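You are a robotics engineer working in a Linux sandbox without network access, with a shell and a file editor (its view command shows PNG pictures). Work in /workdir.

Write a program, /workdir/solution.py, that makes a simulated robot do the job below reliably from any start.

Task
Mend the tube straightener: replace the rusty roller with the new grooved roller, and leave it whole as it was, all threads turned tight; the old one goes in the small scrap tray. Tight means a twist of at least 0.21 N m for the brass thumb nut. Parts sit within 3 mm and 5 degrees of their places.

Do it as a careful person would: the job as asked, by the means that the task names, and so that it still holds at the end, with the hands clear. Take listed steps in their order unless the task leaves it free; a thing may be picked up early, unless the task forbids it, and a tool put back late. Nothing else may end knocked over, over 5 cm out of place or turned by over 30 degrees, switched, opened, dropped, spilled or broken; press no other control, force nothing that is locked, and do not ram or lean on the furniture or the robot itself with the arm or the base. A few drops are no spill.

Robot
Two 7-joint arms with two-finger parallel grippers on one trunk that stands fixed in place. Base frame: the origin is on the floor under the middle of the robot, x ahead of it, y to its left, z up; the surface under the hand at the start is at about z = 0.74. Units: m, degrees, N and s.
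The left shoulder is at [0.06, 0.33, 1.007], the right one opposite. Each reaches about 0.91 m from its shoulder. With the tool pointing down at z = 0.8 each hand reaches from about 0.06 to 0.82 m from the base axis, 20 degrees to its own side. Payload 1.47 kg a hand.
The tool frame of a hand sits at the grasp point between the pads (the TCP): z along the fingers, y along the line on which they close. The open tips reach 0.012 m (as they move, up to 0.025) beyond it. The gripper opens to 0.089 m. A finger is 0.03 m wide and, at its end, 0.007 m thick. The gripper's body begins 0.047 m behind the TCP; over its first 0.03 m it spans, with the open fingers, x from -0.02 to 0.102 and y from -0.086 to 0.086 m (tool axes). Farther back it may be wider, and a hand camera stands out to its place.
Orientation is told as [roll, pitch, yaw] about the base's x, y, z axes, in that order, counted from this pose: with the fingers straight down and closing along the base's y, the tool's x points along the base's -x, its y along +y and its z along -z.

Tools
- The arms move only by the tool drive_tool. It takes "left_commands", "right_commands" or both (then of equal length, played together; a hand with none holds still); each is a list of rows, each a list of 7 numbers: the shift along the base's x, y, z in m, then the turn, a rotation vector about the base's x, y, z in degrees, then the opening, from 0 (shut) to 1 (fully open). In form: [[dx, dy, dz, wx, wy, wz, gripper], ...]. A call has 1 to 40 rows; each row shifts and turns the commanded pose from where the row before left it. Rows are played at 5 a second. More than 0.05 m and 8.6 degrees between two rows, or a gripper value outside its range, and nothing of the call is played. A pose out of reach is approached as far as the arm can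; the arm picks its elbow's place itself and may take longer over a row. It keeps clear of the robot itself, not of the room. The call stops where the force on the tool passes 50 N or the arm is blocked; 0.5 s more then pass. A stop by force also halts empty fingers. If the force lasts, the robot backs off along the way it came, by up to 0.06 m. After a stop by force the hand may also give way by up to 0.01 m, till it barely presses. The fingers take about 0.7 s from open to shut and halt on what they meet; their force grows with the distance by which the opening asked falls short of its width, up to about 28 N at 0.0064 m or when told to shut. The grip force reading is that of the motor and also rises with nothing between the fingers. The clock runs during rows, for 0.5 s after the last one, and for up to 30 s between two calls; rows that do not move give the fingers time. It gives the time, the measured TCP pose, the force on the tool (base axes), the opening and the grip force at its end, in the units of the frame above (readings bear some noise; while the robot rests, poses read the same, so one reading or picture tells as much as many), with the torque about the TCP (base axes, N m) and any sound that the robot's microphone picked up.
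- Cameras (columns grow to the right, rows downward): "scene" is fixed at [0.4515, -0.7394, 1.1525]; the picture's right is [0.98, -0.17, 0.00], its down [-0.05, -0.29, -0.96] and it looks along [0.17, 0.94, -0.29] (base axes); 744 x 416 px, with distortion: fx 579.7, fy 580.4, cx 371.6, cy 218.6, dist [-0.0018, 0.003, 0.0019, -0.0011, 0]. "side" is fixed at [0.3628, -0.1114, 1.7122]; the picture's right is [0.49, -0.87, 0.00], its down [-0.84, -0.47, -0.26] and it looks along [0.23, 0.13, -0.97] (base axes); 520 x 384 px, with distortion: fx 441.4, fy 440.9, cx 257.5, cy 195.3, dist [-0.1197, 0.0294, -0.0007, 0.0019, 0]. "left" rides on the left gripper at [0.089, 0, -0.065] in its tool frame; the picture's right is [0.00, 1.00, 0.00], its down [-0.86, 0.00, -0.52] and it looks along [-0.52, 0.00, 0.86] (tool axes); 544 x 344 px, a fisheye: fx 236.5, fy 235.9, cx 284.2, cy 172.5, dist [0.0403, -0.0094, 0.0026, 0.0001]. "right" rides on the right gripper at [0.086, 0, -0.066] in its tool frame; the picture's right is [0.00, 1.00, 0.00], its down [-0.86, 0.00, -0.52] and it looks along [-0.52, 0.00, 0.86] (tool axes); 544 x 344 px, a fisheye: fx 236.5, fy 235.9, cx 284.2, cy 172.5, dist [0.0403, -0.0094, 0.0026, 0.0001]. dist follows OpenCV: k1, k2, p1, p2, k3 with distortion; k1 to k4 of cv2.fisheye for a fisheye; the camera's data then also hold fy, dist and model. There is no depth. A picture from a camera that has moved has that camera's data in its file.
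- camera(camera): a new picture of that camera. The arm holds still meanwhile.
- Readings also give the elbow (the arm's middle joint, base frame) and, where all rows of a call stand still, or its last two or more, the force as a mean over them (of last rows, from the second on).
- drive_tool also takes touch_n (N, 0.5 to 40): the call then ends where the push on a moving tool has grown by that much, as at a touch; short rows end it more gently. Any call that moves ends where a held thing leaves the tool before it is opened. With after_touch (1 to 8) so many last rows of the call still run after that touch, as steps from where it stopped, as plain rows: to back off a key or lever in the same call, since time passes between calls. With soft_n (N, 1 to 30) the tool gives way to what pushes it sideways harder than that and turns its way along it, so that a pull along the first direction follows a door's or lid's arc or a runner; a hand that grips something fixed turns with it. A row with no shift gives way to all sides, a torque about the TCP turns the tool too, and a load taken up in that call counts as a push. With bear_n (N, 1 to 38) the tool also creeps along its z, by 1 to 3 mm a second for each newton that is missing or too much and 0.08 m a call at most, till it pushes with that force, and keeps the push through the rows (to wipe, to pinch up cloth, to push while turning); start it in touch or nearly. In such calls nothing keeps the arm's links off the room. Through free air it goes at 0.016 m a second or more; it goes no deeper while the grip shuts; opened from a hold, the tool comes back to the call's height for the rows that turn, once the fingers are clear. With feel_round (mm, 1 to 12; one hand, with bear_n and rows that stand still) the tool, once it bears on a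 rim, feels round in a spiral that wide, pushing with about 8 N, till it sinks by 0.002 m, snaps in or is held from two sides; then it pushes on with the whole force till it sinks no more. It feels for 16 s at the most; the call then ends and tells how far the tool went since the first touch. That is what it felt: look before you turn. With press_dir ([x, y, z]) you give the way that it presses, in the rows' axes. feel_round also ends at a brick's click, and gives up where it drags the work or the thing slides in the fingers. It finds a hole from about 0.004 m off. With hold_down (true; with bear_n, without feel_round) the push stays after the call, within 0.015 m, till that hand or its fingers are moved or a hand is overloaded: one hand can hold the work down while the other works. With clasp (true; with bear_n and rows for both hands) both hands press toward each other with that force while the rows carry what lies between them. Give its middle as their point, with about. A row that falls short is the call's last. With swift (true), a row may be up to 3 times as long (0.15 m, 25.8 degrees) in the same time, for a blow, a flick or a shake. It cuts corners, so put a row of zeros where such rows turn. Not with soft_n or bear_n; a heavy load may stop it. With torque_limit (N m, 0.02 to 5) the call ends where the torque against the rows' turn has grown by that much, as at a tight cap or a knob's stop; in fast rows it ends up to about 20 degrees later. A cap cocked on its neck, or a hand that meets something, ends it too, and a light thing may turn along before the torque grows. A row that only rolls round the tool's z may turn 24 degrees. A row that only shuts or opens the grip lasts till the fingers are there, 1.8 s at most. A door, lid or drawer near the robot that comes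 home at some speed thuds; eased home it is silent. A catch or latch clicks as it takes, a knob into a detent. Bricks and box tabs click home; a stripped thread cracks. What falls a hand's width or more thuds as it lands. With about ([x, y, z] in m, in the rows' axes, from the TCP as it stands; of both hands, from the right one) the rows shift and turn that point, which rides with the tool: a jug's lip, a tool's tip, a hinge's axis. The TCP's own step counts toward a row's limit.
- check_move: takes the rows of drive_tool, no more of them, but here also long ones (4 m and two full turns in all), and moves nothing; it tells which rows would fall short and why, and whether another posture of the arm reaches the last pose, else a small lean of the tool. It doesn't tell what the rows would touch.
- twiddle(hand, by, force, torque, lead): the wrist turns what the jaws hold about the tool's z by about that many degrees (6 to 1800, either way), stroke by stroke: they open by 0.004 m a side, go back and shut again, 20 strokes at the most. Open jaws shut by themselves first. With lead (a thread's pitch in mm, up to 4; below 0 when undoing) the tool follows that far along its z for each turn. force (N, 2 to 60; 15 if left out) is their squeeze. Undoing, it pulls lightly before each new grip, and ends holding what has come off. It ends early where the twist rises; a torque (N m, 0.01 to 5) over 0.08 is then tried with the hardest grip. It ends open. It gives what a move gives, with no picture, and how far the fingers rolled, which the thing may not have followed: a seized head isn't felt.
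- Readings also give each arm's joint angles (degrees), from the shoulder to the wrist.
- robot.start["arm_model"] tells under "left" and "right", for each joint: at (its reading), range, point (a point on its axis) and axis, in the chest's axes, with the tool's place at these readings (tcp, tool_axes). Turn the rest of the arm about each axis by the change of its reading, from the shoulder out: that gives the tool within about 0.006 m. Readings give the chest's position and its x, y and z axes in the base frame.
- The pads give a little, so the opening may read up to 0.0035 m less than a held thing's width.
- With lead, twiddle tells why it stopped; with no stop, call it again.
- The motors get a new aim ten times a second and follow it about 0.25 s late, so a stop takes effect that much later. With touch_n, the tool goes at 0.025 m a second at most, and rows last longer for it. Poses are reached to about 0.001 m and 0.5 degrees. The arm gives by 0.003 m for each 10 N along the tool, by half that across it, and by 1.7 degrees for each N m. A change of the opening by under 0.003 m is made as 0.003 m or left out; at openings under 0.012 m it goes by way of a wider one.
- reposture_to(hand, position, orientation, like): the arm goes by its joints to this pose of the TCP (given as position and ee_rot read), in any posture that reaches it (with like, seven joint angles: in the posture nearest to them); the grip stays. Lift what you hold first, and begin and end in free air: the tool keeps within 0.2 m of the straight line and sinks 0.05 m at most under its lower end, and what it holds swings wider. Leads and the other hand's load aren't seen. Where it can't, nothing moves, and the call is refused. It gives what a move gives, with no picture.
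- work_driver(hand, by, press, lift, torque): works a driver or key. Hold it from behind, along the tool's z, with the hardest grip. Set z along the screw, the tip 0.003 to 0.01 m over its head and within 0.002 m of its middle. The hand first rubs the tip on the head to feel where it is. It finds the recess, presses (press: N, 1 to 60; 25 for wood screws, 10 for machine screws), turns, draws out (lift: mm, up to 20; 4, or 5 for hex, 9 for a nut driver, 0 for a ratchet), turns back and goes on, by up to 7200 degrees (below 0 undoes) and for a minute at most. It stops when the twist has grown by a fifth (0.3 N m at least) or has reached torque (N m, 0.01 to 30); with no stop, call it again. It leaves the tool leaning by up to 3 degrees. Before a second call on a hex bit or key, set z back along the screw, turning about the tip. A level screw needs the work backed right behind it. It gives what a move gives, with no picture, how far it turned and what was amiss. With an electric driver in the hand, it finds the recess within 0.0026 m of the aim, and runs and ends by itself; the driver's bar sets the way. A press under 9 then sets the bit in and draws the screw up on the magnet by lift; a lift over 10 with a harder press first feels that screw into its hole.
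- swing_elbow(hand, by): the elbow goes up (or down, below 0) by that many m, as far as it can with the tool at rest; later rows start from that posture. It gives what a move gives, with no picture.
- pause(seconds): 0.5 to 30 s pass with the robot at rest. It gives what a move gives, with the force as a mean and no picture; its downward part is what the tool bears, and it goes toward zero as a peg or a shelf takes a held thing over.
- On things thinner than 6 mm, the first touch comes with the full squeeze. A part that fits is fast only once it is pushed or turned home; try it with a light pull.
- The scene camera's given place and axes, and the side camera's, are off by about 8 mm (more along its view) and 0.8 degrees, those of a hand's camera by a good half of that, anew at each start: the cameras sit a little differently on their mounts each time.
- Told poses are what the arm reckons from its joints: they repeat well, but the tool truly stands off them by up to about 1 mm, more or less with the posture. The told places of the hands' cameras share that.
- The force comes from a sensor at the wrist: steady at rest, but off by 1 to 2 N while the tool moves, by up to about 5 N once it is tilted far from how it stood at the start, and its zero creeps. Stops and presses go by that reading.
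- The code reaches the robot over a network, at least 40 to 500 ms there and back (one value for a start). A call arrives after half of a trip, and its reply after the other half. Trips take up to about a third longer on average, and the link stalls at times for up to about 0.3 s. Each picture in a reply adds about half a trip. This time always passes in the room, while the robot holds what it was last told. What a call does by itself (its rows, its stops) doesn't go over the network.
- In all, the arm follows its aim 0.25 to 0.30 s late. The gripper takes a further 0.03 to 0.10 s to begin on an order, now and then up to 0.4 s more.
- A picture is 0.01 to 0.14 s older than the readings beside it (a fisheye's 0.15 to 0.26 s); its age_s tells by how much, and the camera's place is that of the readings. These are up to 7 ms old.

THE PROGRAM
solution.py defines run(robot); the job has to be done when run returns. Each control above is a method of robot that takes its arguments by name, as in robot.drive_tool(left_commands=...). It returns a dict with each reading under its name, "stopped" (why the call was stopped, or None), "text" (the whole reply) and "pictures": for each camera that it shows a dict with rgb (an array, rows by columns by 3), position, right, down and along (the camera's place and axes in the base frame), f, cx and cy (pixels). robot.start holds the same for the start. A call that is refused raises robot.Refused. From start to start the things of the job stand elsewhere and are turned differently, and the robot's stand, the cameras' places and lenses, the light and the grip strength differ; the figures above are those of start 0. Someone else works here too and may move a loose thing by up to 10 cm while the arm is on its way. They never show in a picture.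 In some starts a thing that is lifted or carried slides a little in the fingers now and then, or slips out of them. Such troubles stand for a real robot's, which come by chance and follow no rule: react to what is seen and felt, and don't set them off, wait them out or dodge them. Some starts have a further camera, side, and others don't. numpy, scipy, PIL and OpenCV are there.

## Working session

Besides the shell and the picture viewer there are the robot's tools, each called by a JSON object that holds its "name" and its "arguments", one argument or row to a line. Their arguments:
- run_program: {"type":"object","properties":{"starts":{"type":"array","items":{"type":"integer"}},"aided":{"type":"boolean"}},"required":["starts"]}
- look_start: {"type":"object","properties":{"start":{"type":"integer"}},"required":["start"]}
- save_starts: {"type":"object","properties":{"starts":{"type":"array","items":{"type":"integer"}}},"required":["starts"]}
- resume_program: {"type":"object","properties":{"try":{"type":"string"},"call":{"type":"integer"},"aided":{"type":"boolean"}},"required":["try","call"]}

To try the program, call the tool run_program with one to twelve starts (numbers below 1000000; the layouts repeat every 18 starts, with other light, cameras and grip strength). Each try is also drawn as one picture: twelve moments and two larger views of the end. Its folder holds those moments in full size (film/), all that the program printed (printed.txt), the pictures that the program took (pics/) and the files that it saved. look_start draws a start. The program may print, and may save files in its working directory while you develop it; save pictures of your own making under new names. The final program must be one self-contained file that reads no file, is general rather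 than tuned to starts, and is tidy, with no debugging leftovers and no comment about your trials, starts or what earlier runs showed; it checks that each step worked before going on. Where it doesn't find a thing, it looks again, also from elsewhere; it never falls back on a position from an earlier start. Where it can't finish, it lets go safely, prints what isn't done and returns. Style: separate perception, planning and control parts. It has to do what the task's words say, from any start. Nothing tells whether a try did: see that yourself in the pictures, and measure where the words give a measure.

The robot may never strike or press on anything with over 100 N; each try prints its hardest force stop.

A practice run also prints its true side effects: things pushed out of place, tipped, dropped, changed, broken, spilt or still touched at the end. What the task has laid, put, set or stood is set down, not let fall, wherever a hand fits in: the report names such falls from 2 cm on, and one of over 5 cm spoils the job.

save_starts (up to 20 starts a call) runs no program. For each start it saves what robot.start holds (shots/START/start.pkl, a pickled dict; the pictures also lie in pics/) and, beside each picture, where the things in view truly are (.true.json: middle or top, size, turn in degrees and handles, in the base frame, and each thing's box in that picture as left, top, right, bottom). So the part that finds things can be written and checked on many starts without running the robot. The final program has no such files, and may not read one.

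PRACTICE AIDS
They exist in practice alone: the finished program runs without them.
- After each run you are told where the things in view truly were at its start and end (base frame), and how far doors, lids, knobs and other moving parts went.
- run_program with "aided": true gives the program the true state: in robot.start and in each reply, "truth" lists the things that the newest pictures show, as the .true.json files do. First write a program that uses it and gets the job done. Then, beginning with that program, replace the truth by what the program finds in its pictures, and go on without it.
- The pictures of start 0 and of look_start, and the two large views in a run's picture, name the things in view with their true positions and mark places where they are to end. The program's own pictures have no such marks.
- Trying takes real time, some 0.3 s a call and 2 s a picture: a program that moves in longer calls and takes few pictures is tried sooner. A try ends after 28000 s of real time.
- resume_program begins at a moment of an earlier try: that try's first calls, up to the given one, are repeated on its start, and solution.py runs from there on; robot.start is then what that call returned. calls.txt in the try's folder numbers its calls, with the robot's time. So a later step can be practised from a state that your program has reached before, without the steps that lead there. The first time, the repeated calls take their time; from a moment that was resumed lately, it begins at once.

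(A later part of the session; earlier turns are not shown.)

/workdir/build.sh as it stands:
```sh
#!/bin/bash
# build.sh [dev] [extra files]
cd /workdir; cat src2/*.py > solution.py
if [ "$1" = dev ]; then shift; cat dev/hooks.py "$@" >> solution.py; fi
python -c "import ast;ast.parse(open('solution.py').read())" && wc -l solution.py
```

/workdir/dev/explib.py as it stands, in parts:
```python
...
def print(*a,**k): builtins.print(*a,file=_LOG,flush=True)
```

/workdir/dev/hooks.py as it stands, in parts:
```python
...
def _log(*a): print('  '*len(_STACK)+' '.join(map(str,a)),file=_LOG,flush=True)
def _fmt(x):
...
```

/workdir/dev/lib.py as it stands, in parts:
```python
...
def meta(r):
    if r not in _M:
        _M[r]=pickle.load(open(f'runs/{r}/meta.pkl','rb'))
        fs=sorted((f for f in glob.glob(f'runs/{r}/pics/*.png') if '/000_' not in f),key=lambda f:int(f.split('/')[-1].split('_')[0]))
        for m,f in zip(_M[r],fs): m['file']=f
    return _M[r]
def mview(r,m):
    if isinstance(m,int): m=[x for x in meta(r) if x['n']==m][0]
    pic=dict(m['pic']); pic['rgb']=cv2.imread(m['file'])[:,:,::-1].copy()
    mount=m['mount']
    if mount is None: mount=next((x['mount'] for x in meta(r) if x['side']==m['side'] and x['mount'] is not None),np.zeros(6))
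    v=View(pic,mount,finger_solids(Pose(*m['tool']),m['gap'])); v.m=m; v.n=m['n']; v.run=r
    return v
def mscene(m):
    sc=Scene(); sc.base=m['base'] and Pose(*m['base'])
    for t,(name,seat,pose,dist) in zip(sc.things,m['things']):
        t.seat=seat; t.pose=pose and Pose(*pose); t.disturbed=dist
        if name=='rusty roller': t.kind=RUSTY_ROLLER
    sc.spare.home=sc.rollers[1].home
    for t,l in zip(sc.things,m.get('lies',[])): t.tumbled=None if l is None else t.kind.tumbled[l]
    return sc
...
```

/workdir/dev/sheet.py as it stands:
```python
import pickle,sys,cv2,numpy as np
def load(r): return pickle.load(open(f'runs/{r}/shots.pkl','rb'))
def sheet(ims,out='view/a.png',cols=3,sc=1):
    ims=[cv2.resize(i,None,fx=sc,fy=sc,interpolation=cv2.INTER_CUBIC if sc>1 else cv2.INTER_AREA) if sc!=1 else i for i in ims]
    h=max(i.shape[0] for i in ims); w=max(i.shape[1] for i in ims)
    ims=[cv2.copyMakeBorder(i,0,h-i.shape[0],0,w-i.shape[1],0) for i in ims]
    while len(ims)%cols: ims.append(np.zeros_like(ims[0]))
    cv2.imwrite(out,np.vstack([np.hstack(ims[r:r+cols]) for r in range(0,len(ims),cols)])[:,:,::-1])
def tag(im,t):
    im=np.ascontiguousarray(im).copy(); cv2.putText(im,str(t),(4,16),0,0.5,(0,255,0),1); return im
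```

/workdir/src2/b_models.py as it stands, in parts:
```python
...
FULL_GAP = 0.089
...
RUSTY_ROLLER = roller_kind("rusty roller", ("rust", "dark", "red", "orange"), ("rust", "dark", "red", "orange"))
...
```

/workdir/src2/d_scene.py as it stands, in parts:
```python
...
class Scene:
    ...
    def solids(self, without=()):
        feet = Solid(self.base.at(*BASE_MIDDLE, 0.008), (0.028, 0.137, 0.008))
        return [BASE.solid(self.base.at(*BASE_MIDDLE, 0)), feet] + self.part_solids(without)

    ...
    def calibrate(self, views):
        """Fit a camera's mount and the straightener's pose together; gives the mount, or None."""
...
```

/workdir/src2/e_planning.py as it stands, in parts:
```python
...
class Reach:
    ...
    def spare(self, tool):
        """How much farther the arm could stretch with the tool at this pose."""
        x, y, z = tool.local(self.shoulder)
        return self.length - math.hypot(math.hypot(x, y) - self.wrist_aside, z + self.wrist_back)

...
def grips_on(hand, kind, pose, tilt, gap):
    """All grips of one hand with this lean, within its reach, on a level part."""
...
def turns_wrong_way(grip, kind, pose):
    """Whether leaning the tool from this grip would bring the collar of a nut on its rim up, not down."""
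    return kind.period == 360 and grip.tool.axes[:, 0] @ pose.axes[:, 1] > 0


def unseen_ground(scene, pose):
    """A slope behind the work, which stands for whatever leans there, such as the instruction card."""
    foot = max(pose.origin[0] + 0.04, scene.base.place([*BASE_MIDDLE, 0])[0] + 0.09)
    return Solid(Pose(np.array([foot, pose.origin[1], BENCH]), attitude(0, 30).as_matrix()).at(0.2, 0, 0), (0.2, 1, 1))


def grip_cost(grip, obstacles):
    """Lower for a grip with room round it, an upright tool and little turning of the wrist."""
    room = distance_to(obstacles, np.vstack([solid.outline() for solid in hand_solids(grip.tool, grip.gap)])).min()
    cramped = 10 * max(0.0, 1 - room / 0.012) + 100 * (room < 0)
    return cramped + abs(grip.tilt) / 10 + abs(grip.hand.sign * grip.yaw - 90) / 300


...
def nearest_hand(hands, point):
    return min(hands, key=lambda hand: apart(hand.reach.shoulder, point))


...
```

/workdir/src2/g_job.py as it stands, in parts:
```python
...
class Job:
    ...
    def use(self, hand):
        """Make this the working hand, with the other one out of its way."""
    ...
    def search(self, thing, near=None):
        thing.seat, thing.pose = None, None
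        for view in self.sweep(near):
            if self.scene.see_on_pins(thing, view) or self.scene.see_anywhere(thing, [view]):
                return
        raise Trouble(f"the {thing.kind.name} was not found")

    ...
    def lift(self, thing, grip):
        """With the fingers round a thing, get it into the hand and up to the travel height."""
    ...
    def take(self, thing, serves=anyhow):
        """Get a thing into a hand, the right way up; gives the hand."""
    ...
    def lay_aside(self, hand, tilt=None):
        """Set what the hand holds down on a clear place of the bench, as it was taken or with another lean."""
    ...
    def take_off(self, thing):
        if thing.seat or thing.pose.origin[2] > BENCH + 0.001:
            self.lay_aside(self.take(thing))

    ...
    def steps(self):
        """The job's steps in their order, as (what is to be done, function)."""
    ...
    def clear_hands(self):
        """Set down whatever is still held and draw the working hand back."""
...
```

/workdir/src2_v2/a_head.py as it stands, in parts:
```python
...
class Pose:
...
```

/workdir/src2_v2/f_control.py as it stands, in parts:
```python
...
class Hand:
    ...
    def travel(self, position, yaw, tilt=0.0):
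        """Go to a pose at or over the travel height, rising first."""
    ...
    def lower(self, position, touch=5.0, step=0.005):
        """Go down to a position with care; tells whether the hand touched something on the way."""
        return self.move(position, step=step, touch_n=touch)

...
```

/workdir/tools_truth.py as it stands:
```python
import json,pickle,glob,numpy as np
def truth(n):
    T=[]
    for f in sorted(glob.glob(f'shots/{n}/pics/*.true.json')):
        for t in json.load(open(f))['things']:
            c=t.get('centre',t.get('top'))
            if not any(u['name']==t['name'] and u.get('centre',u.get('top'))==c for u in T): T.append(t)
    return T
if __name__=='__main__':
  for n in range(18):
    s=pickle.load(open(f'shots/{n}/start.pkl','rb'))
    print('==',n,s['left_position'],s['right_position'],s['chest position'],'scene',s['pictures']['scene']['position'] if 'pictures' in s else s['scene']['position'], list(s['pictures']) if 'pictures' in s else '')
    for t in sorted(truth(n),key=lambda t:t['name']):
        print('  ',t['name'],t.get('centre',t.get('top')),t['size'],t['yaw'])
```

```bash
cd /workdir; cat dev/p3.py; cat runs/019_start4/log.txt | grep -v '#' | cut -c1-170 | sed -n 30,110p
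```

```text
def _set_truth(job,thing,key,near):
    t=min([t for t in job.robot.truth if 'centre' in t and key in t['name']],key=lambda t:apart(t['centre'],near)); _log('TRUTH',t)
    lie=None if t['tilt']<30 or (key!='nut' and t['tilt']>150) else thing.kind.tumbled[0 if t['tilt']>150 else -1]
    thing.tumbled=lie; thing.pose=Pose.level(*t['centre'][:2],BENCH,t['yaw']+180); return t
def _tour(job,thing,key,turns=(90,30,140,200,250)):
    p=thing.pose.origin
    for v in job.views_of(p,turns): pass
    _set_truth(job,thing,key,p)
    for v in job.views_of(thing.pose.origin,turns[::-1],TRAVEL): pass
def _blind(job,thing,tilt,tau,gap=None):
    hand=job.working; k=thing.shape
    g=next(g for g in grips_on(hand,k,thing.pose,tilt,k.width+.024) if abs(hand.sign*g.yaw-tau)<40 and (k.period or abs(hand.sign*g.yaw-tau)<1))
    hand.opening=g.gap/FULL_GAP; hand.travel(g.above,g.yaw,g.tilt); hand.look(); hand.lower(g.position); job.lift(thing,g); hand.look(); return hand
def _run(robot):
    job=Job(robot); job.survey(); sc=job.scene; nut=job.nuts[0]
    job.take_off(nut)
    hand=_blind(job,nut,-15,90); job.lay_aside(hand,70); _tour(job,nut,'nut')
    hand=_blind(job,nut,0,90); job.lay_aside(hand,70); _tour(job,nut,'nut')
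    hand=_blind(job,nut,-15,90); job.lay_aside(hand,70); _tour(job,nut,'nut',(90,60,170))
    hand=_blind(job,nut,0,90); job.lay_aside(hand,70); _tour(job,nut,'nut',(90,60))
    job.take_off(job.nuts[1]); job.take_off(job.bar); r=job.rusty; job.take_off(r)
    hand=_blind(job,r,-10,90); job.lay_aside(hand,70); _tour(job,r,'rusty')
    hand=_blind(job,r,0,90); job.lay_aside(hand,70); _tour(job,r,'rusty',(90,))
  = find new roller view25 (0.62,0,0.3,0.56) -> (0.7898,<0.5704 -0.2610 0.7400 y-0.0 l0.0>,new roller/h24/0)
  = find new roller view29 (0.62,0,0.3,0.56) -> (0.7652,<0.5703 -0.2612 0.7400 y-0.0 l0.0>,new roller/h24/0)
  = find new roller view33 (0.62,0,0.3,0.56) -> (0.7431,<0.5694 -0.2623 0.7400 y-0.0 l0.0>,new roller/h24/0)
  = find new roller view37 (0.62,0,0.3,0.56) -> (0.779,<0.5694 -0.2615 0.7400 y-0.0 l0.0>,new roller/h24/0)
  = find new roller view6 (0.5894,-0.07491,0.12,0.12) 0.03 -> (0.1509,<0.5315 -0.1316 0.7700 y89.8 l0.0>,new roller/h46/0)
  = find new roller view6 (0.5894,-0.07491,0.12,0.12) 0.055 -> (0.1491,<0.5287 -0.1227 0.7950 y89.8 l0.0>,new roller/h46/0)
  = find new roller view6 (0.5894,-0.07491,0.12,0.12) 0.066 -> (0.1787,<0.5509 -0.1955 0.8060 y-0.0 l0.0>,new roller/h24/0)
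  = find new roller view10 (0.5894,-0.07491,0.12,0.12) 0.03 -> (0.1311,<0.5310 -0.1331 0.7700 y88.2 l0.0>,new roller/h46/0)
  = find new roller view10 (0.5894,-0.07491,0.12,0.12) 0.055 -> (0.1617,<0.6919 0.0439 0.7950 y42.1 l0.0>,new roller/h46/0)
  = find new roller view10 (0.5894,-0.07491,0.12,0.12) 0.066 -> (0.1737,<0.6824 0.0356 0.8060 y42.6 l0.0>,new roller/h46/0)
  = find new roller view14 (0.5894,-0.07491,0.12,0.12) 0.03 -> (0.08837,<0.5895 -0.0360 0.7700 y80.6 l0.0>,new roller/h46/0)
  = find new roller view14 (0.5894,-0.07491,0.12,0.12) 0.055 -> (0.12,<0.7111 -0.0510 0.7950 y88.5 l0.0>,new roller/h46/0)
  = find new roller view14 (0.5894,-0.07491,0.12,0.12) 0.066 -> (0.3158,<0.5856 -0.0861 0.8060 y89.8 l0.0>,new roller/h46/0)
  = find new roller view18 (0.5894,-0.07491,0.12,0.12) 0.03 -> (0.09685,<0.4688 -0.1053 0.7700 y-0.0 l0.0>,new roller/h24/0)
  = find new roller view18 (0.5894,-0.07491,0.12,0.12) 0.055 -> (0.153,<0.6389 -0.0783 0.7950 y89.0 l0.0>,new roller/h46/0)
  = find new roller view18 (0.5894,-0.07491,0.12,0.12) 0.066 -> (0.1607,<0.6400 -0.0754 0.8060 y89.9 l0.0>,new roller/h46/0)
  = find new roller view25 (0.5894,-0.07491,0.12,0.12) 0.03 -> (0.1226,<0.5310 -0.1359 0.7700 y88.3 l0.0>,new roller/h46/0)
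  = find new roller view25 (0.5894,-0.07491,0.12,0.12) 0.055 -> (0.1708,<0.5390 -0.0689 0.7950 y87.5 l0.0>,new roller/h46/0)
  = find new roller view25 (0.5894,-0.07491,0.12,0.12) 0.066 -> (0.244,<0.5365 -0.0700 0.8060 y88.7 l0.0>,new roller/h46/0)
  = find new roller view29 (0.5894,-0.07491,0.12,0.12) 0.03 -> (0.126,<0.5348 -0.1272 0.7700 y90.4 l0.0>,new roller/h46/0)
  = find new roller view29 (0.5894,-0.07491,0.12,0.12) 0.055 -> (0.1538,<0.5529 -0.1907 0.7950 y-0.0 l0.0>,new roller/h24/0)
  = find new roller view29 (0.5894,-0.07491,0.12,0.12) 0.066 -> (0.1707,<0.7085 -0.0519 0.8060 y2.6 l0.0>,new roller/h46/0)
  = find new roller view33 (0.5894,-0.07491,0.12,0.12) 0.03 -> (0.07088,<0.4789 -0.1050 0.7700 y-0.0 l0.0>,new roller/h24/0)
  = find new roller view33 (0.5894,-0.07491,0.12,0.12) 0.055 -> (0.1831,<0.5865 -0.0739 0.7950 y92.6 l0.0>,new roller/h46/0)
  = find new roller view33 (0.5894,-0.07491,0.12,0.12) 0.066 -> (0.2289,<0.5872 -0.0634 0.8060 y89.1 l0.0>,new roller/h46/0)
  = find new roller view37 (0.5894,-0.07491,0.12,0.12) 0.03 -> (0.07926,<0.4717 -0.0990 0.7700 y-0.0 l0.0>,new roller/h24/0)
  = find new roller view37 (0.5894,-0.07491,0.12,0.12) 0.055 -> (0.1552,<0.6424 -0.0502 0.7950 y90.2 l0.0>,new roller/h46/0)
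  = find new roller view37 (0.5894,-0.07491,0.12,0.12) 0.066 -> (0.139,<0.6282 -0.0827 0.8060 y91.5 l0.0>,new roller/h46/0)
> take_off thumb nut
  > take thumb nut
    > approach thumb nut f
      = plan_pick -> Grip(right [0.5650 -0.1469 0.8338] y-90 t0 g0.042)
      * look 41 grooved[0.564, -0.146, 0.783]/0 brass[0.564, -0.146, 0.813]/0
      = refit_base view41 -> True <0.5651 -0.0750 0.7400 y0.1 l0.0>
    < approach Grip(right [0.5652 -0.1470 0.8338] y-90 t0 g0.042)
    > lift thumb nut Grip(right [0.5652 -0.1470 0.8338] y-90 t0 g0.042)
      > unscrew right thumb nut Grip(right [0.5652 -0.1470 0.8338] y-90 t0 g0.042)
    * look 106 grooved[0.564, -0.146, 0.783]/0 brass[0.566, -0.148, 0.849]/0
    = measure_held -> <-0.0026 -0.0002 0.0278 y-39.9 l0.3> <-0.0025 0.0002 0.0278 y-39.9 l0.3>
  < take right
  > lay_aside right
    = plan_place -> (Grip(right [0.4596 -0.0750 0.7678] y-90 t0 g0.042),<0.4596 -0.0750 0.7400 y0.1 l0.0>)
    > set_down right Grip(right [0.4596 -0.0750 0.7678] y-90 t0 g0.042) <0.4596 -0.0750 0.7400 y0.1 l0.0>
    < set_down True
* look 116 brass[0.458, -0.077, 0.748]/0
> lift thumb nut Grip(right [0.4597 -0.0747 0.7708] y-90 t-15 g0.054)
* look 121 brass[0.459, -0.076, 0.846]/1
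> lay_aside right 70
  = plan_place -> (Grip(right [0.4567 -0.0859 0.7656] y-105 t70 g0.042),<0.4596 -0.0750 0.7400 y0.1 l0.0>)
  > set_down right Grip(right [0.4567 -0.0859 0.7656] y-105 t70 g0.042) <0.4596 -0.0750 0.7400 y0.1 l0.0>
  < set_down True
* look 131 brass[0.457, -0.065, 0.755]/90
* look 135 brass[0.457, -0.065, 0.755]/90
* look 139 brass[0.457, -0.065, 0.755]/90
* look 143 brass[0.457, -0.065, 0.755]/90
* look 147 brass[0.457, -0.065, 0.755]/90
TRUTH {'name': 'brass thumb nut', 'centre': [0.457, -0.065, 0.755], 'size': [0.03, 0.03, 0.015], 'yaw': 164.0, 'tilt': 90, 'foot_top_z': [0.735, 0.775]}
* look 151 brass[0.457, -0.065, 0.755]/90
* look 155 brass[0.457, -0.065, 0.755]/90
* look 159 brass[0.457, -0.065, 0.755]/90
* look 163 brass[0.457, -0.065, 0.755]/90
* look 167 brass[0.457, -0.065, 0.755]/90
* look 171 brass[0.457, -0.065, 0.755]/90
> lift thumb nut Grip(right [0.4570 -0.0650 0.7698] y-106 t0 g0.054)
* look 176 brass[0.456, -0.064, 0.856]/90
> lay_aside right 70
  = plan_place -> (Grip(right [0.4596 -0.1863 0.7676] y-90 t70 g0.042),<0.4596 -0.1750 0.7400 y0.1 l0.0>)
  > set_down right Grip(right [0.4596 -0.1863 0.7676] y-90 t70 g0.042) <0.4596 -0.1750 0.7400 y0.1 l0.0>
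  < set_down True
* look 186 brass[0.459, -0.176, 0.747]/180
* look 190 brass[0.459, -0.176, 0.747]/180
* look 194 brass[0.459, -0.176, 0.747]/180
* look 198 brass[0.459, -0.176, 0.747]/180
* look 202 brass[0.459, -0.176, 0.747]/180
TRUTH {'name': 'brass thumb nut', 'centre': [0.459, -0.176, 0.747], 'size': [0.03, 0.03, 0.015], 'yaw': 111.0, 'tilt': 180, 'foot_top_z': [0.74, 0.755]}
* look 206 brass[0.459, -0.176, 0.747]/180
* look 210 brass[0.459, -0.176, 0.747]/180
* look 214 brass[0.459, -0.176, 0.747]/180
* look 218 brass[0.459, -0.176, 0.747]/180
* look 222 brass[0.459, -0.176, 0.747]/180
* look 226 brass[0.459, -0.176, 0.747]/180
```

```bash
cd /workdir; cat > dev/t39.py <<'E'
exec(open('dev/lib.py').read())
for d in sorted(glob.glob('runs/*/meta.pkl')):
    r=d.split('/')[1]
    try: M=meta(r)
    except Exception: continue
    seen=set()
    for m in M:
        for t in m['truth'] or []:
            if 'centre' in t and 15<t.get('tilt',0) and t['centre'][2]<0.83 and m['load'] is None and any(k in t['name'] for k in('bar','nut','roller')):
                key=(t['name'],round(t['tilt']/20))
                if key not in seen: seen.add(key); print(r,m['n'],m['stack'][:3],t['name'],t['centre'],t['tilt'],t['yaw'])
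E
python dev/t39.py; ls shots | head -30
```

```text
017_start43 403 ['insist', 'recover', 'search'] brass thumb nut [0.467, -0.099, 0.747] 180 74.0
017_start57 288 ['insist', 'recover', 'search'] long tie bar [0.468, 0.135, 0.752] 90 -90.0
017_start60 381 ['insist', 'recover', 'search'] brass thumb nut [0.437, -0.192, 0.755] 90 129.0
018_start5 407 [] grooved roller [0.557, -0.18, 0.763] 90 179.0
019_start4 131 [] brass thumb nut [0.457, -0.065, 0.755] 90 164.0
019_start4 186 [] brass thumb nut [0.459, -0.176, 0.747] 180 111.0
019_start9 131 [] brass thumb nut [0.458, -0.114, 0.755] 90 165.0
019_start9 186 [] brass thumb nut [0.458, -0.222, 0.76] 160 131.0
019_start9 418 [] rusty roller [0.463, -0.325, 0.763] 90 -15.0
019_start9 473 [] rusty roller [0.458, -0.365, 0.76] 160 10.0
020_start57 207 ['insist', 'recover', 'search'] long tie bar [0.419, 0.073, 0.745] 180 -98.0
0
1
10
11
12
13
14
15
16
17
18
19
2
20
21
22
23
24
25
26
27
29
3
30
32
33
34
35
36
37
```

```bash
cd /workdir; grep -n "look 288" -B32 runs/017_start57/log.txt | cut -c1-200; grep -n "" runs/017_start57/calls.txt | sed -n '1,3p;280,292p' | cut -c1-150
```

```text
362-      #267 t429 r n3 {'touch_n': 5.0} p [0.5637, -0.0237, 0.7981] e [-0.3, 1.2, -179.8] F [0.2, 0.4, -2.1] Mz -0.01 gap 0.0452 gf 27.7 q [35, 34, -4, 100, 3, 46, 30] stopped in row 3 (right hand):
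363-      #268 t430 r n1  p [0.5638, -0.0236, 0.7982] e [-0.3, 1.2, -179.8] F [-0.3, 0.4, -0.2] Mz -0.01 gap 0.0576 gf 0.1 q [35, 34, -4, 100, 3, 46, 30]  
364-      #269 t432 r n8  p [0.564, -0.0238, 0.8701] e [0.4, 1.4, -179.8] F [-0.2, 0.3, -0.5] Mz -0.01 gap 0.0576 gf 0.0 q [35, 28, -4, 96, 1, 55, 31]  
365-    > check_on_pins new roller
366-      * look 271 grooved[0.564, -0.024, 0.783]/0
367-      = refit_base view271 -> True <0.5630 -0.0243 0.7400 y0.0 l0.0>
368-      = see_on_pins new roller view271 -> True (0,0,0.0319)
369-> insist f long tie bar
370-  > put_on long tie bar
371-    > fetch long tie bar f
372-      > take long tie bar f
373-        > approach long tie bar f
374-          = plan_pick -> Grip(right [0.4570 0.1350 0.7672] y-90 t0 g0.048)
375-          #273 t437 r n12  p [0.4574, 0.1348, 0.8701] e [0.1, -0.2, -90.2] F [0.4, 0.2, -0.4] Mz -0.01 gap 0.048 gf 0.0 q [38, 34, 15, 88, -10, 60, -34]  
376-          * look 275 long[0.457, 0.136, 0.745]/0
377-          = find long tie bar view275 (0.457,0.135,0.015,0.015) 0 () -> (0.6812,<0.4568 0.1351 0.7400 y-0.1 l0.0>)
378-          #276 t440 r n1  p [0.4573, 0.1347, 0.8701] e [0.1, -0.1, -90.4] F [0.3, 0.1, 0.1] Mz 0.0 gap 0.0476 gf 0.1 q [38, 34, 15, 88, -10, 60, -34]  
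379-          #277 t444 r n21 {'touch_n': 5.0} p [0.4566, 0.1345, 0.7665] e [0.1, -0.1, -89.9] F [-0.1, 0.1, 0.5] Mz 0.0 gap 0.0476 gf 0.0 q [38, 42, 14, 92, -13, 47, -33]  
380-        < approach Grip(right [0.4568 0.1351 0.7672] y-90 t0 g0.048)
381-        #278 t446 r n1  p [0.4569, 0.135, 0.7665] e [0.1, -0.1, -89.9] F [-0.7, -0.4, 0.4] Mz -0.01 gap 0.0241 gf 27.5 q [38, 42, 14, 92, -13, 48, -33]  
382-        #279 t448 r n11  p [0.4568, 0.1348, 0.8558] e [0.1, -0.1, -89.9] F [0.0, 0.1, -0.2] Mz -0.01 gap 0.0 gf 20.2 q [37, 34, 16, 89, -11, 58, -34] stopped in row 10 (right hand): the held thing
383-      ! take Trouble('the right hand was stopped: stopped in row 10 (right hand): the held thing left the tool; the commanded pose is now the measured one')
384-    ! fetch Trouble('the right hand was stopped: stopped in row 10 (right hand): the held thing left the tool; the commanded pose is now the measured one')
385-  ! put_on Trouble('the right hand was stopped: stopped in row 10 (right hand): the held thing left the tool; the commanded pose is now the measured one')
386-  > recover long tie bar
387-    #280 t449 r n1  p [0.4567, 0.1348, 0.8557] e [0.1, -0.1, -89.9] F [0.5, 0.5, -0.2] Mz -0.01 gap 0.036 gf 0.1 q [37, 34, 16, 89, -11, 58, -34]  
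388-    #281 t450 r n2  p [0.457, 0.1352, 0.8697] e [0.1, 0.0, -89.9] F [-0.3, 0.2, -0.7] Mz 0.0 gap 0.036 gf 0.1 q [37, 33, 16, 88, -10, 60, -34]  
389-    > search long tie bar [0.4568 0.1348 0.8558]
390-      #282 t452 r n6  p [0.4569, 0.1349, 0.9205] e [0.1, -0.1, -89.9] F [-0.1, 0.1, 0.0] Mz -0.01 gap 0.036 gf 0.2 q [37, 31, 17, 84, -9, 66, -35]  
391-      #283 t457 r n23  p [0.3302, -0.4015, 1.0262] e [0.0, -0.1, -30.3] F [-0.2, -0.3, -0.3] Mz 0.0 gap 0.0884 gf 0.0 q [13, -43, -20, 141, -14, 80, -149]  
392-      #284 t459 l n0 {'position': [0.5401, 0.15000000000000002, 0.9872000000000001], 'orientation': [0.0, 0.0, 45.00000000000001], 'like': [5.5560452195834635, 15, 15, 100, 0, 70, -114.44395478041
393-      #286 t461 l n6  p [0.4565, 0.139, 0.9199] e [0.1, 0.3, 89.8] F [0.7, -0.2, -0.3] Mz 0.0 gap 0.0884 gf 0.1 q [13, -2, 12, 128, 1, 54, -65]  
394:      * look 288 long[0.468, 0.135, 0.752]/90
1:1 5.6 s drive_tool
2:2 7.2 s reposture_to
3:3 7.2 s check_move
280:280 449.2 s drive_tool
281:281 450.2 s drive_tool
282:282 452.1 s drive_tool
283:283 457.3 s drive_tool
284:284 459.2 s reposture_to
285:285 459.3 s check_move
286:286 461.3 s drive_tool
287:287 462.4 s pause
288:288 462.5 s camera
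289:289 464.5 s check_move
290:290 466.7 s drive_tool
291:291 467.8 s pause
292:292 467.9 s camera
```

```bash
cd /workdir; cat > dev/mkresume.py <<'E'
# mkresume.py RUN N LOST STEP : harness that restores the believed state of look N, searches thing LOST (index) and goes on from STEP
exec(open('dev/lib.py').read())
r,n,lost,step=sys.argv[1],int(sys.argv[2]),int(sys.argv[3]),int(sys.argv[4])
M=meta(r); m=[x for x in M if x['n']==n][0]
st=pickle.load(open('shots/0/start.pkl','rb'))
mounts={}
for side in('left','right'):
    x=next((x['mount'] for x in M if x['side']==side and x['mount'] is not None),None)
    if x is None:
        ms=[q for q in M if q['side']==side and 'calibrate' in q['stack']][:4]; x=mscene(ms[0]).calibrate([mview(r,q) for q in ms])
    mounts[side]=x
D=dict(m={k:m[k] for k in('base','things','side','tool')},mounts=mounts,arm=st['arm_model'])
D['m']['lies']=m.get('lies',[])
import base64
open('dev/_resume.py','w').write('''
import base64
_D=_pk.loads(base64.b64decode(%r))
def _run(robot):
    robot.start=dict(robot.start); robot.start.setdefault('arm_model',_D['arm']); robot.start.setdefault('chest position',[0,0,1.0071])
    if 'left_position' not in robot.start: robot.start.update(robot.pause(seconds=0.5))
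    job=Job(robot); sc=job.scene; m=_D['m']; sc.base=Pose(*m['base'])
    for t,(name,seat,pose,dist) in zip(sc.things,m['things']):
        t.seat=seat; t.pose=pose and Pose(*pose); t.disturbed=dist
        if name=='rusty roller': t.kind=RUSTY_ROLLER; job.rusty=t
    for t,l in zip(sc.things,m['lies']): t.tumbled=None if l is None else t.kind.tumbled[l]
    sc.spare.home=job.rusty.home; job.bar=sc.bars[0]; job.nuts=sc.nuts[:2]
    for h in job.hands:
        h.mount=_D['mounts'][h.side]; h.opening=min(1,h.gap/FULL_GAP)
        if h.side==m['side']: job.working=h
    lost=%d
    if lost>=0: job.search(sc.things[lost],m['tool'][0])
    for name,f in job.steps()[%d:]: f()
    job.clear_hands(); print('done')
'''%(base64.b64encode(pickle.dumps(D)).decode(),lost,step))
print([(i,t[0],t[1],t[2] and t[2][0]) for i,t in enumerate(m['things'])])
E
python dev/mkresume.py 017_start57 288 5 3; ./build.sh dev dev/_resume.py
```

```text
[(0, 'new roller', (0.0, -0.072, 0.031), None), (1, 'rusty roller', None, array([0.62, 0.24, 0.74])), (2, 'new roller', (0.0, 0.072, 0.031), None), (3, 'new roller', (0.049, -0.036, 0.031), None), (4, 'new roller', (0.049, 0.036, 0.031), None), (5, 'long tie bar', None, None), (6, 'short tie bar', (0.049, 0.0, 0.056), None), (7, 'thumb nut', None, array([ 0.46, -0.03,  0.74])), (8, 'thumb nut', None, array([ 0.46, -0.12,  0.74])), (9, 'thumb nut', (0.049, -0.036, 0.066), None), (10, 'thumb nut', (0.049, 0.036, 0.066), None), (11, 'new roller', (0.0, 0.0, np.float64(0.031896662377481455)), None), (12, 'scrap tray', None, array([0.62, 0.24, 0.74]))]
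1514 solution.py
```

{"name": "resume_program", "arguments": {
  "try": "017_start57",
  "call": 287,
  "aided": true
}}

```text
start 57: the program ran to its end; ended at 1021 s after 156 calls; force stops 0; side effects: none; picture: runs/021_start57/film.png
truly, at the start (base frame, m): grooved roller middle [0.563, 0.048, 0.783], turned -90.0 degrees; grooved roller middle [0.628, -0.251, 0.752], turned -156.0 degrees; grooved roller middle [0.564, -0.096, 0.783], turned -90.0 degrees; grooved roller middle [0.612, 0.012, 0.783], turned -90.0 degrees; grooved roller middle [0.613, -0.06, 0.783], turned -90.0 degrees; long tie bar middle [0.564, -0.024, 0.801], turned -90.0 degrees; short tie bar middle [0.613, -0.024, 0.801], turned -90.0 degrees; brass thumb nut middle [0.563, 0.048, 0.813], turned -90.0 degrees; brass thumb nut middle [0.564, -0.096, 0.813], turned -90.0 degrees; brass thumb nut middle [0.612, 0.012, 0.813], turned -90.0 degrees; brass thumb nut middle [0.613, -0.06, 0.813], turned -90.0 degrees; rusty roller middle [0.564, -0.024, 0.783], turned -90.0 degrees; strt scrap top [0.62, 0.239, 0.744], turned -80.0 degrees; small scrap tray middle [0.62, 0.239, 0.758], turned -80.0 degrees
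truly, at the end (base frame, m): grooved roller middle [0.563, 0.048, 0.783], turned -90.0 degrees; grooved roller middle [0.564, -0.024, 0.783], turned 56.0 degrees; grooved roller middle [0.564, -0.096, 0.783], turned -90.0 degrees; grooved roller middle [0.612, 0.012, 0.783], turned -90.0 degrees; grooved roller middle [0.613, -0.06, 0.783], turned -90.0 degrees; long tie bar middle [0.563, -0.024, 0.801], turned -90.0 degrees; short tie bar middle [0.613, -0.024, 0.801], turned -90.0 degrees; brass thumb nut middle [0.563, 0.048, 0.813], turned -154.0 degrees; brass thumb nut middle [0.564, -0.096, 0.813], turned -114.0 degrees; brass thumb nut middle [0.612, 0.012, 0.813], turned -101.0 degrees; brass thumb nut middle [0.613, -0.06, 0.813], turned -100.0 degrees; rusty roller middle [0.619, 0.237, 0.756], turned 144.0 degrees; strt scrap top [0.621, 0.239, 0.744], turned -80.0 degrees; small scrap tray middle [0.621, 0.239, 0.758], turned -80.0 degrees
done
```

```bash
cd /workdir; cut -c1-190 runs/021_start57/log.txt | grep -v "0.12,0.12" | head -70
```

```text
> search long tie bar [0.4566 0.1389 0.9200]
  #2 t463 l n1  p [0.4572, 0.1421, 0.9201] e [-0.2, -0.2, 90.2] F [0.0, -0.1, -0.1] Mz 0.02 gap 0.0884 gf 0.2 q [13, -3, 12, 128, 0, 54, -65]  
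  * look 4 long[0.468, 0.135, 0.752]/90
  = see_on_pins long tie bar view4 -> False None
  = find long tie bar view4 (0.62,0,0.3,0.56) -> (0.6699,<0.4669 0.1356 0.7400 y0.4 l0.0>,long tie bar/h24/0)
> insist f new roller
  > put_on new roller
> insist f long tie bar
  > put_on long tie bar
    > fetch long tie bar f
      > take long tie bar f
        > approach long tie bar f
          = plan_pick -> Grip(left [0.4669 0.1356 0.7844] y90 t0 g0.034)
          #6 t469 l n3  p [0.4669, 0.1355, 0.8693] e [0.0, -0.2, 90.3] F [0.5, -0.2, -0.1] Mz 0.01 gap 0.0335 gf 0.0 q [13, 4, 12, 129, -2, 47, -63]  
          * look 8 long[0.468, 0.135, 0.752]/90
          = find long tie bar view8 (0.4669,0.1356,0.015,0.015) 0 () -> (0.7533,<0.4669 0.1355 0.7400 y0.4 l0.0>,long tie bar/h24/0)
          #9 t472 l n1  p [0.4668, 0.1358, 0.8696] e [0.0, -0.2, 90.3] F [0.3, -0.1, -0.2] Mz 0.01 gap 0.0335 gf 0.0 q [13, 4, 12, 129, -2, 47, -63]  
          #10 t476 l n18 {'touch_n': 5.0} p [0.4669, 0.1356, 0.7836] e [0.0, -0.2, 90.3] F [0.4, 0.1, -0.2] Mz 0.0 gap 0.0335 gf 0.1 q [9, 15, 16, 132, -8, 33, -58]  
        < approach Grip(left [0.4669 0.1355 0.7844] y90 t0 g0.034)
        > turn_over long tie bar Grip(left [0.4669 0.1355 0.7844] y90 t0 g0.034)
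          #11 t478 l n9 {'touch_n': 8} p [0.4404, 0.1351, 0.7835] e [-0.1, -0.2, 90.3] F [0.4, 0.1, -0.2] Mz 0.0 gap 0.0335 gf 0.0 q [9, 12, 18, 138, -7, 31, -57]  
          #12 t481 l n9  p [0.4402, 0.1354, 0.8697] e [-0.1, -0.2, 90.3] F [0.3, 0.1, -0.2] Mz 0.0 gap 0.0335 gf 0.0 q [8, 0, 19, 134, 0, 46, -62]  
          > search long tie bar [0.4669 0.1355 0.7400]
            #14 t482 l n3  p [0.4669, 0.1388, 0.9195] e [-0.1, -0.2, 90.3] F [0.3, 0.0, -0.2] Mz -0.01 gap 0.0888 gf 0.0 q [7, -1, 18, 126, 0, 55, -64]  
            * look 16 long[0.453, 0.135, 0.745]/0
            = see_on_pins long tie bar view16 -> False None
            = find long tie bar view16 (0.62,0,0.3,0.56) -> (0.7967,<0.4523 0.1351 0.7400 y0.3 l0.0>,long tie bar/h10/0)
        > approach long tie bar f
          = plan_pick -> Grip(left [0.4523 0.1351 0.7672] y90 t0 g0.048)
          #18 t488 l n3  p [0.4517, 0.1349, 0.869] e [0.1, -0.1, 90.3] F [0.4, -0.1, 0.0] Mz 0.01 gap 0.0484 gf 0.0 q [8, 2, 18, 132, -1, 46, -63]  
          * look 20 long[0.453, 0.135, 0.745]/0
          = find long tie bar view20 (0.4523,0.1351,0.015,0.015) 0 () -> (0.7298,<0.4525 0.1350 0.7400 y0.5 l0.0>,long tie bar/h10/0)
          #21 t490 l n1  p [0.4533, 0.1352, 0.8694] e [0.1, 0.0, 90.2] F [0.3, 0.0, -0.1] Mz 0.0 gap 0.0484 gf 0.0 q [8, 2, 18, 132, -1, 46, -63]  
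          #22 t495 l n21 {'touch_n': 5.0} p [0.4524, 0.135, 0.7667] e [0.1, -0.1, 90.2] F [0.1, 0.1, 0.1] Mz 0.01 gap 0.0484 gf 0.0 q [10, 16, 16, 135, -9, 30, -57]  
        < approach Grip(left [0.4525 0.1350 0.7672] y90 t0 g0.048)
        > lift long tie bar Grip(left [0.4525 0.1350 0.7672] y90 t0 g0.048)
          #23 t496 l n1  p [0.4525, 0.1351, 0.7668] e [0.0, -0.1, 90.3] F [-0.2, 0.3, 1.0] Mz 0.1 gap 0.0241 gf 28.1 q [10, 16, 16, 135, -9, 30, -57]  
          #24 t499 l n11  p [0.4532, 0.1347, 0.87] e [0.1, 0.0, 90.3] F [0.5, -0.1, -3.0] Mz 0.0 gap 0.0241 gf 28.1 q [8, 2, 19, 132, -1, 46, -63]  
        * look 26 long[0.453, 0.135, 0.847]/0
        = measure_held -> <0.0000 0.0009 0.0268 y89.9 l0.1> <0.0001 0.0000 0.0268 y89.8 l0.1>
      < take left
    < fetch left
    > slide_on left 0.003
      = plan_place -> (Grip(left [0.5630 -0.0243 0.8232] y90 t0 g0.036),<0.5630 -0.0243 0.7960 y0.0 l0.0>)
      #28 t503 l n8  p [0.5636, -0.0236, 0.8685] e [-0.2, 0.0, 90.3] F [0.3, 0.4, -3.1] Mz 0.01 gap 0.0241 gf 28.1 q [21, 35, 19, 87, -12, 60, -47]  
      > line_up left
        #29 t504 l n3  p [0.5633, -0.0244, 0.8516] e [-0.2, 0.0, 89.8] F [0.3, 0.0, -3.2] Mz 0.01 gap 0.0241 gf 27.4 q [21, 36, 19, 88, -13, 58, -47]  
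        * look 31 grooved[0.564, -0.024, 0.783]/0 long[0.563, -0.024, 0.83]/0
        = measure_held -> <-0.0003 0.0008 0.0268 y90.0 l0.1> <0.0000 0.0009 0.0268 y89.9 l0.1>
        = refit_base view31 -> True <0.5627 -0.0241 0.7400 y0.1 l0.0>
        #32 t506 l n1  p [0.5633, -0.0243, 0.8519] e [-0.2, 0.0, 90.3] F [0.3, 0.1, -3.1] Mz 0.01 gap 0.0241 gf 28.1 q [21, 36, 19, 88, -13, 58, -47]  
      #33 t510 l n17 {'touch_n': 5.0} p [0.5633, -0.0244, 0.8224] e [-0.1, 0.0, 90.3] F [0.2, 0.4, -1.7] Mz -0.02 gap 0.0241 gf 27.7 q [21, 38, 18, 89, -14, 54, -46] stopped in row 17 (left 
      #34 t512 l n1  p [0.5634, -0.0244, 0.8224] e [-0.1, 0.0, 90.3] F [0.2, 0.0, 0.1] Mz 0.01 gap 0.0356 gf 0.0 q [21, 38, 18, 89, -14, 54, -46]  
      #35 t513 l n5  p [0.563, -0.024, 0.8699] e [0.1, -0.1, 90.3] F [0.0, 0.3, -0.1] Mz 0.0 gap 0.0356 gf 0.0 q [21, 35, 19, 87, -12, 61, -47]  
    > check_on_pins long tie bar
      * look 37 grooved[0.564, -0.024, 0.783]/0 long[0.563, -0.024, 0.801]/0
      = refit_base view37 -> True <0.5627 -0.0243 0.7400 y0.1 l0.0>
      = see_on_pins long tie bar view37 -> True (0,0,0.05588)
> insist f thumb nut
  > fasten thumb nut
    > put_on thumb nut
      > fetch thumb nut f
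        > take thumb nut f
          > approach thumb nut f
            = plan_pick -> Grip(left [0.4575 -0.0251 0.7678] y60 t0 g0.054)
            #39 t518 l n5  p [0.4579, -0.025, 0.8703] e [0.3, 0.0, 60.0] F [0.2, 0.1, 0.1] Mz 0.01 gap 0.0536 gf 0.0 q [16, 20, 28, 110, -12, 53, -70]  
            * look 41 brass[0.458, -0.024, 0.748]/0
            = find thumb nut view41 (0.4575,-0.02511,0.015,0.015) 0 () -> (0.8677,<0.4574 -0.0246 0.7400 y-0.0 l0.0>,thumb nut/h15/0)
            #42 t520 l n1  p [0.458, -0.0251, 0.8701] e [0.3, 0.0, 60.0] F [0.2, 0.0, -0.1] Mz 0.01 gap 0.0536 gf 0.0 q [16, 20, 28, 110, -12, 53, -70]  
            #43 t525 l n21 {'touch_n': 5.0} p [0.4575, -0.0245, 0.7665] e [0.3, 0.0, 60.0] F [0.0, 0.1, 0.1] Mz 0.02 gap 0.0536 gf 0.0 q [19, 31, 24, 113, -19, 40, -65]  
```

```bash
cd /workdir; cat > dev/p4.py <<'E'


def _blind(job,thing,tilt,wrong=False):
    k=thing.shape; sc=job.scene
    hand=job.use(nearest_hand(job.hands,thing.pose.origin)) if not any(grips_on(job.working,k,thing.pose,tilt,k.width+.024)) else job.working
    obs=sc.solids(without=[thing])+[unseen_ground(sc,thing.pose)]
    gs=[g for g in grips_on(hand,k,thing.pose,tilt,k.width+.024) if not wrong or turns_wrong_way(g,k,thing.pose)]
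    g=min(gs,key=lambda g:grip_cost(g,obs))
    hand.opening=g.gap/FULL_GAP; hand.travel(g.above,g.yaw,g.tilt); hand.lower(g.position); job.lift(thing,g); return hand
def _tip(job,thing,tilt,wrong=False):
    _log('INJECT',thing.kind.name); hand=_blind(job,thing,tilt,wrong); job.lay_aside(hand,70); job.search(thing,thing.pose.origin)
    _log('INJECTED',_fmt(thing.shape))
def _run(robot):
    job=Job(robot); steps=job.steps(); sc=job.scene
    steps[0][1](); steps[1][1]()
    a,b=job.nuts
    _tip(job,a,-15); _tip(job,b,-15); _tip(job,b,0,True)
    job.take_off(job.rusty); _tip(job,job.rusty,-10)
    job.lay_aside(job.take(sc.spare)); job.lay_aside(job.take(sc.spare)); _tip(job,sc.spare,-10)
    for name,f in steps[2:]: f()
    job.clear_hands(); print('done')
E
./build.sh dev dev/p4.py
```

```text
1516 solution.py
```

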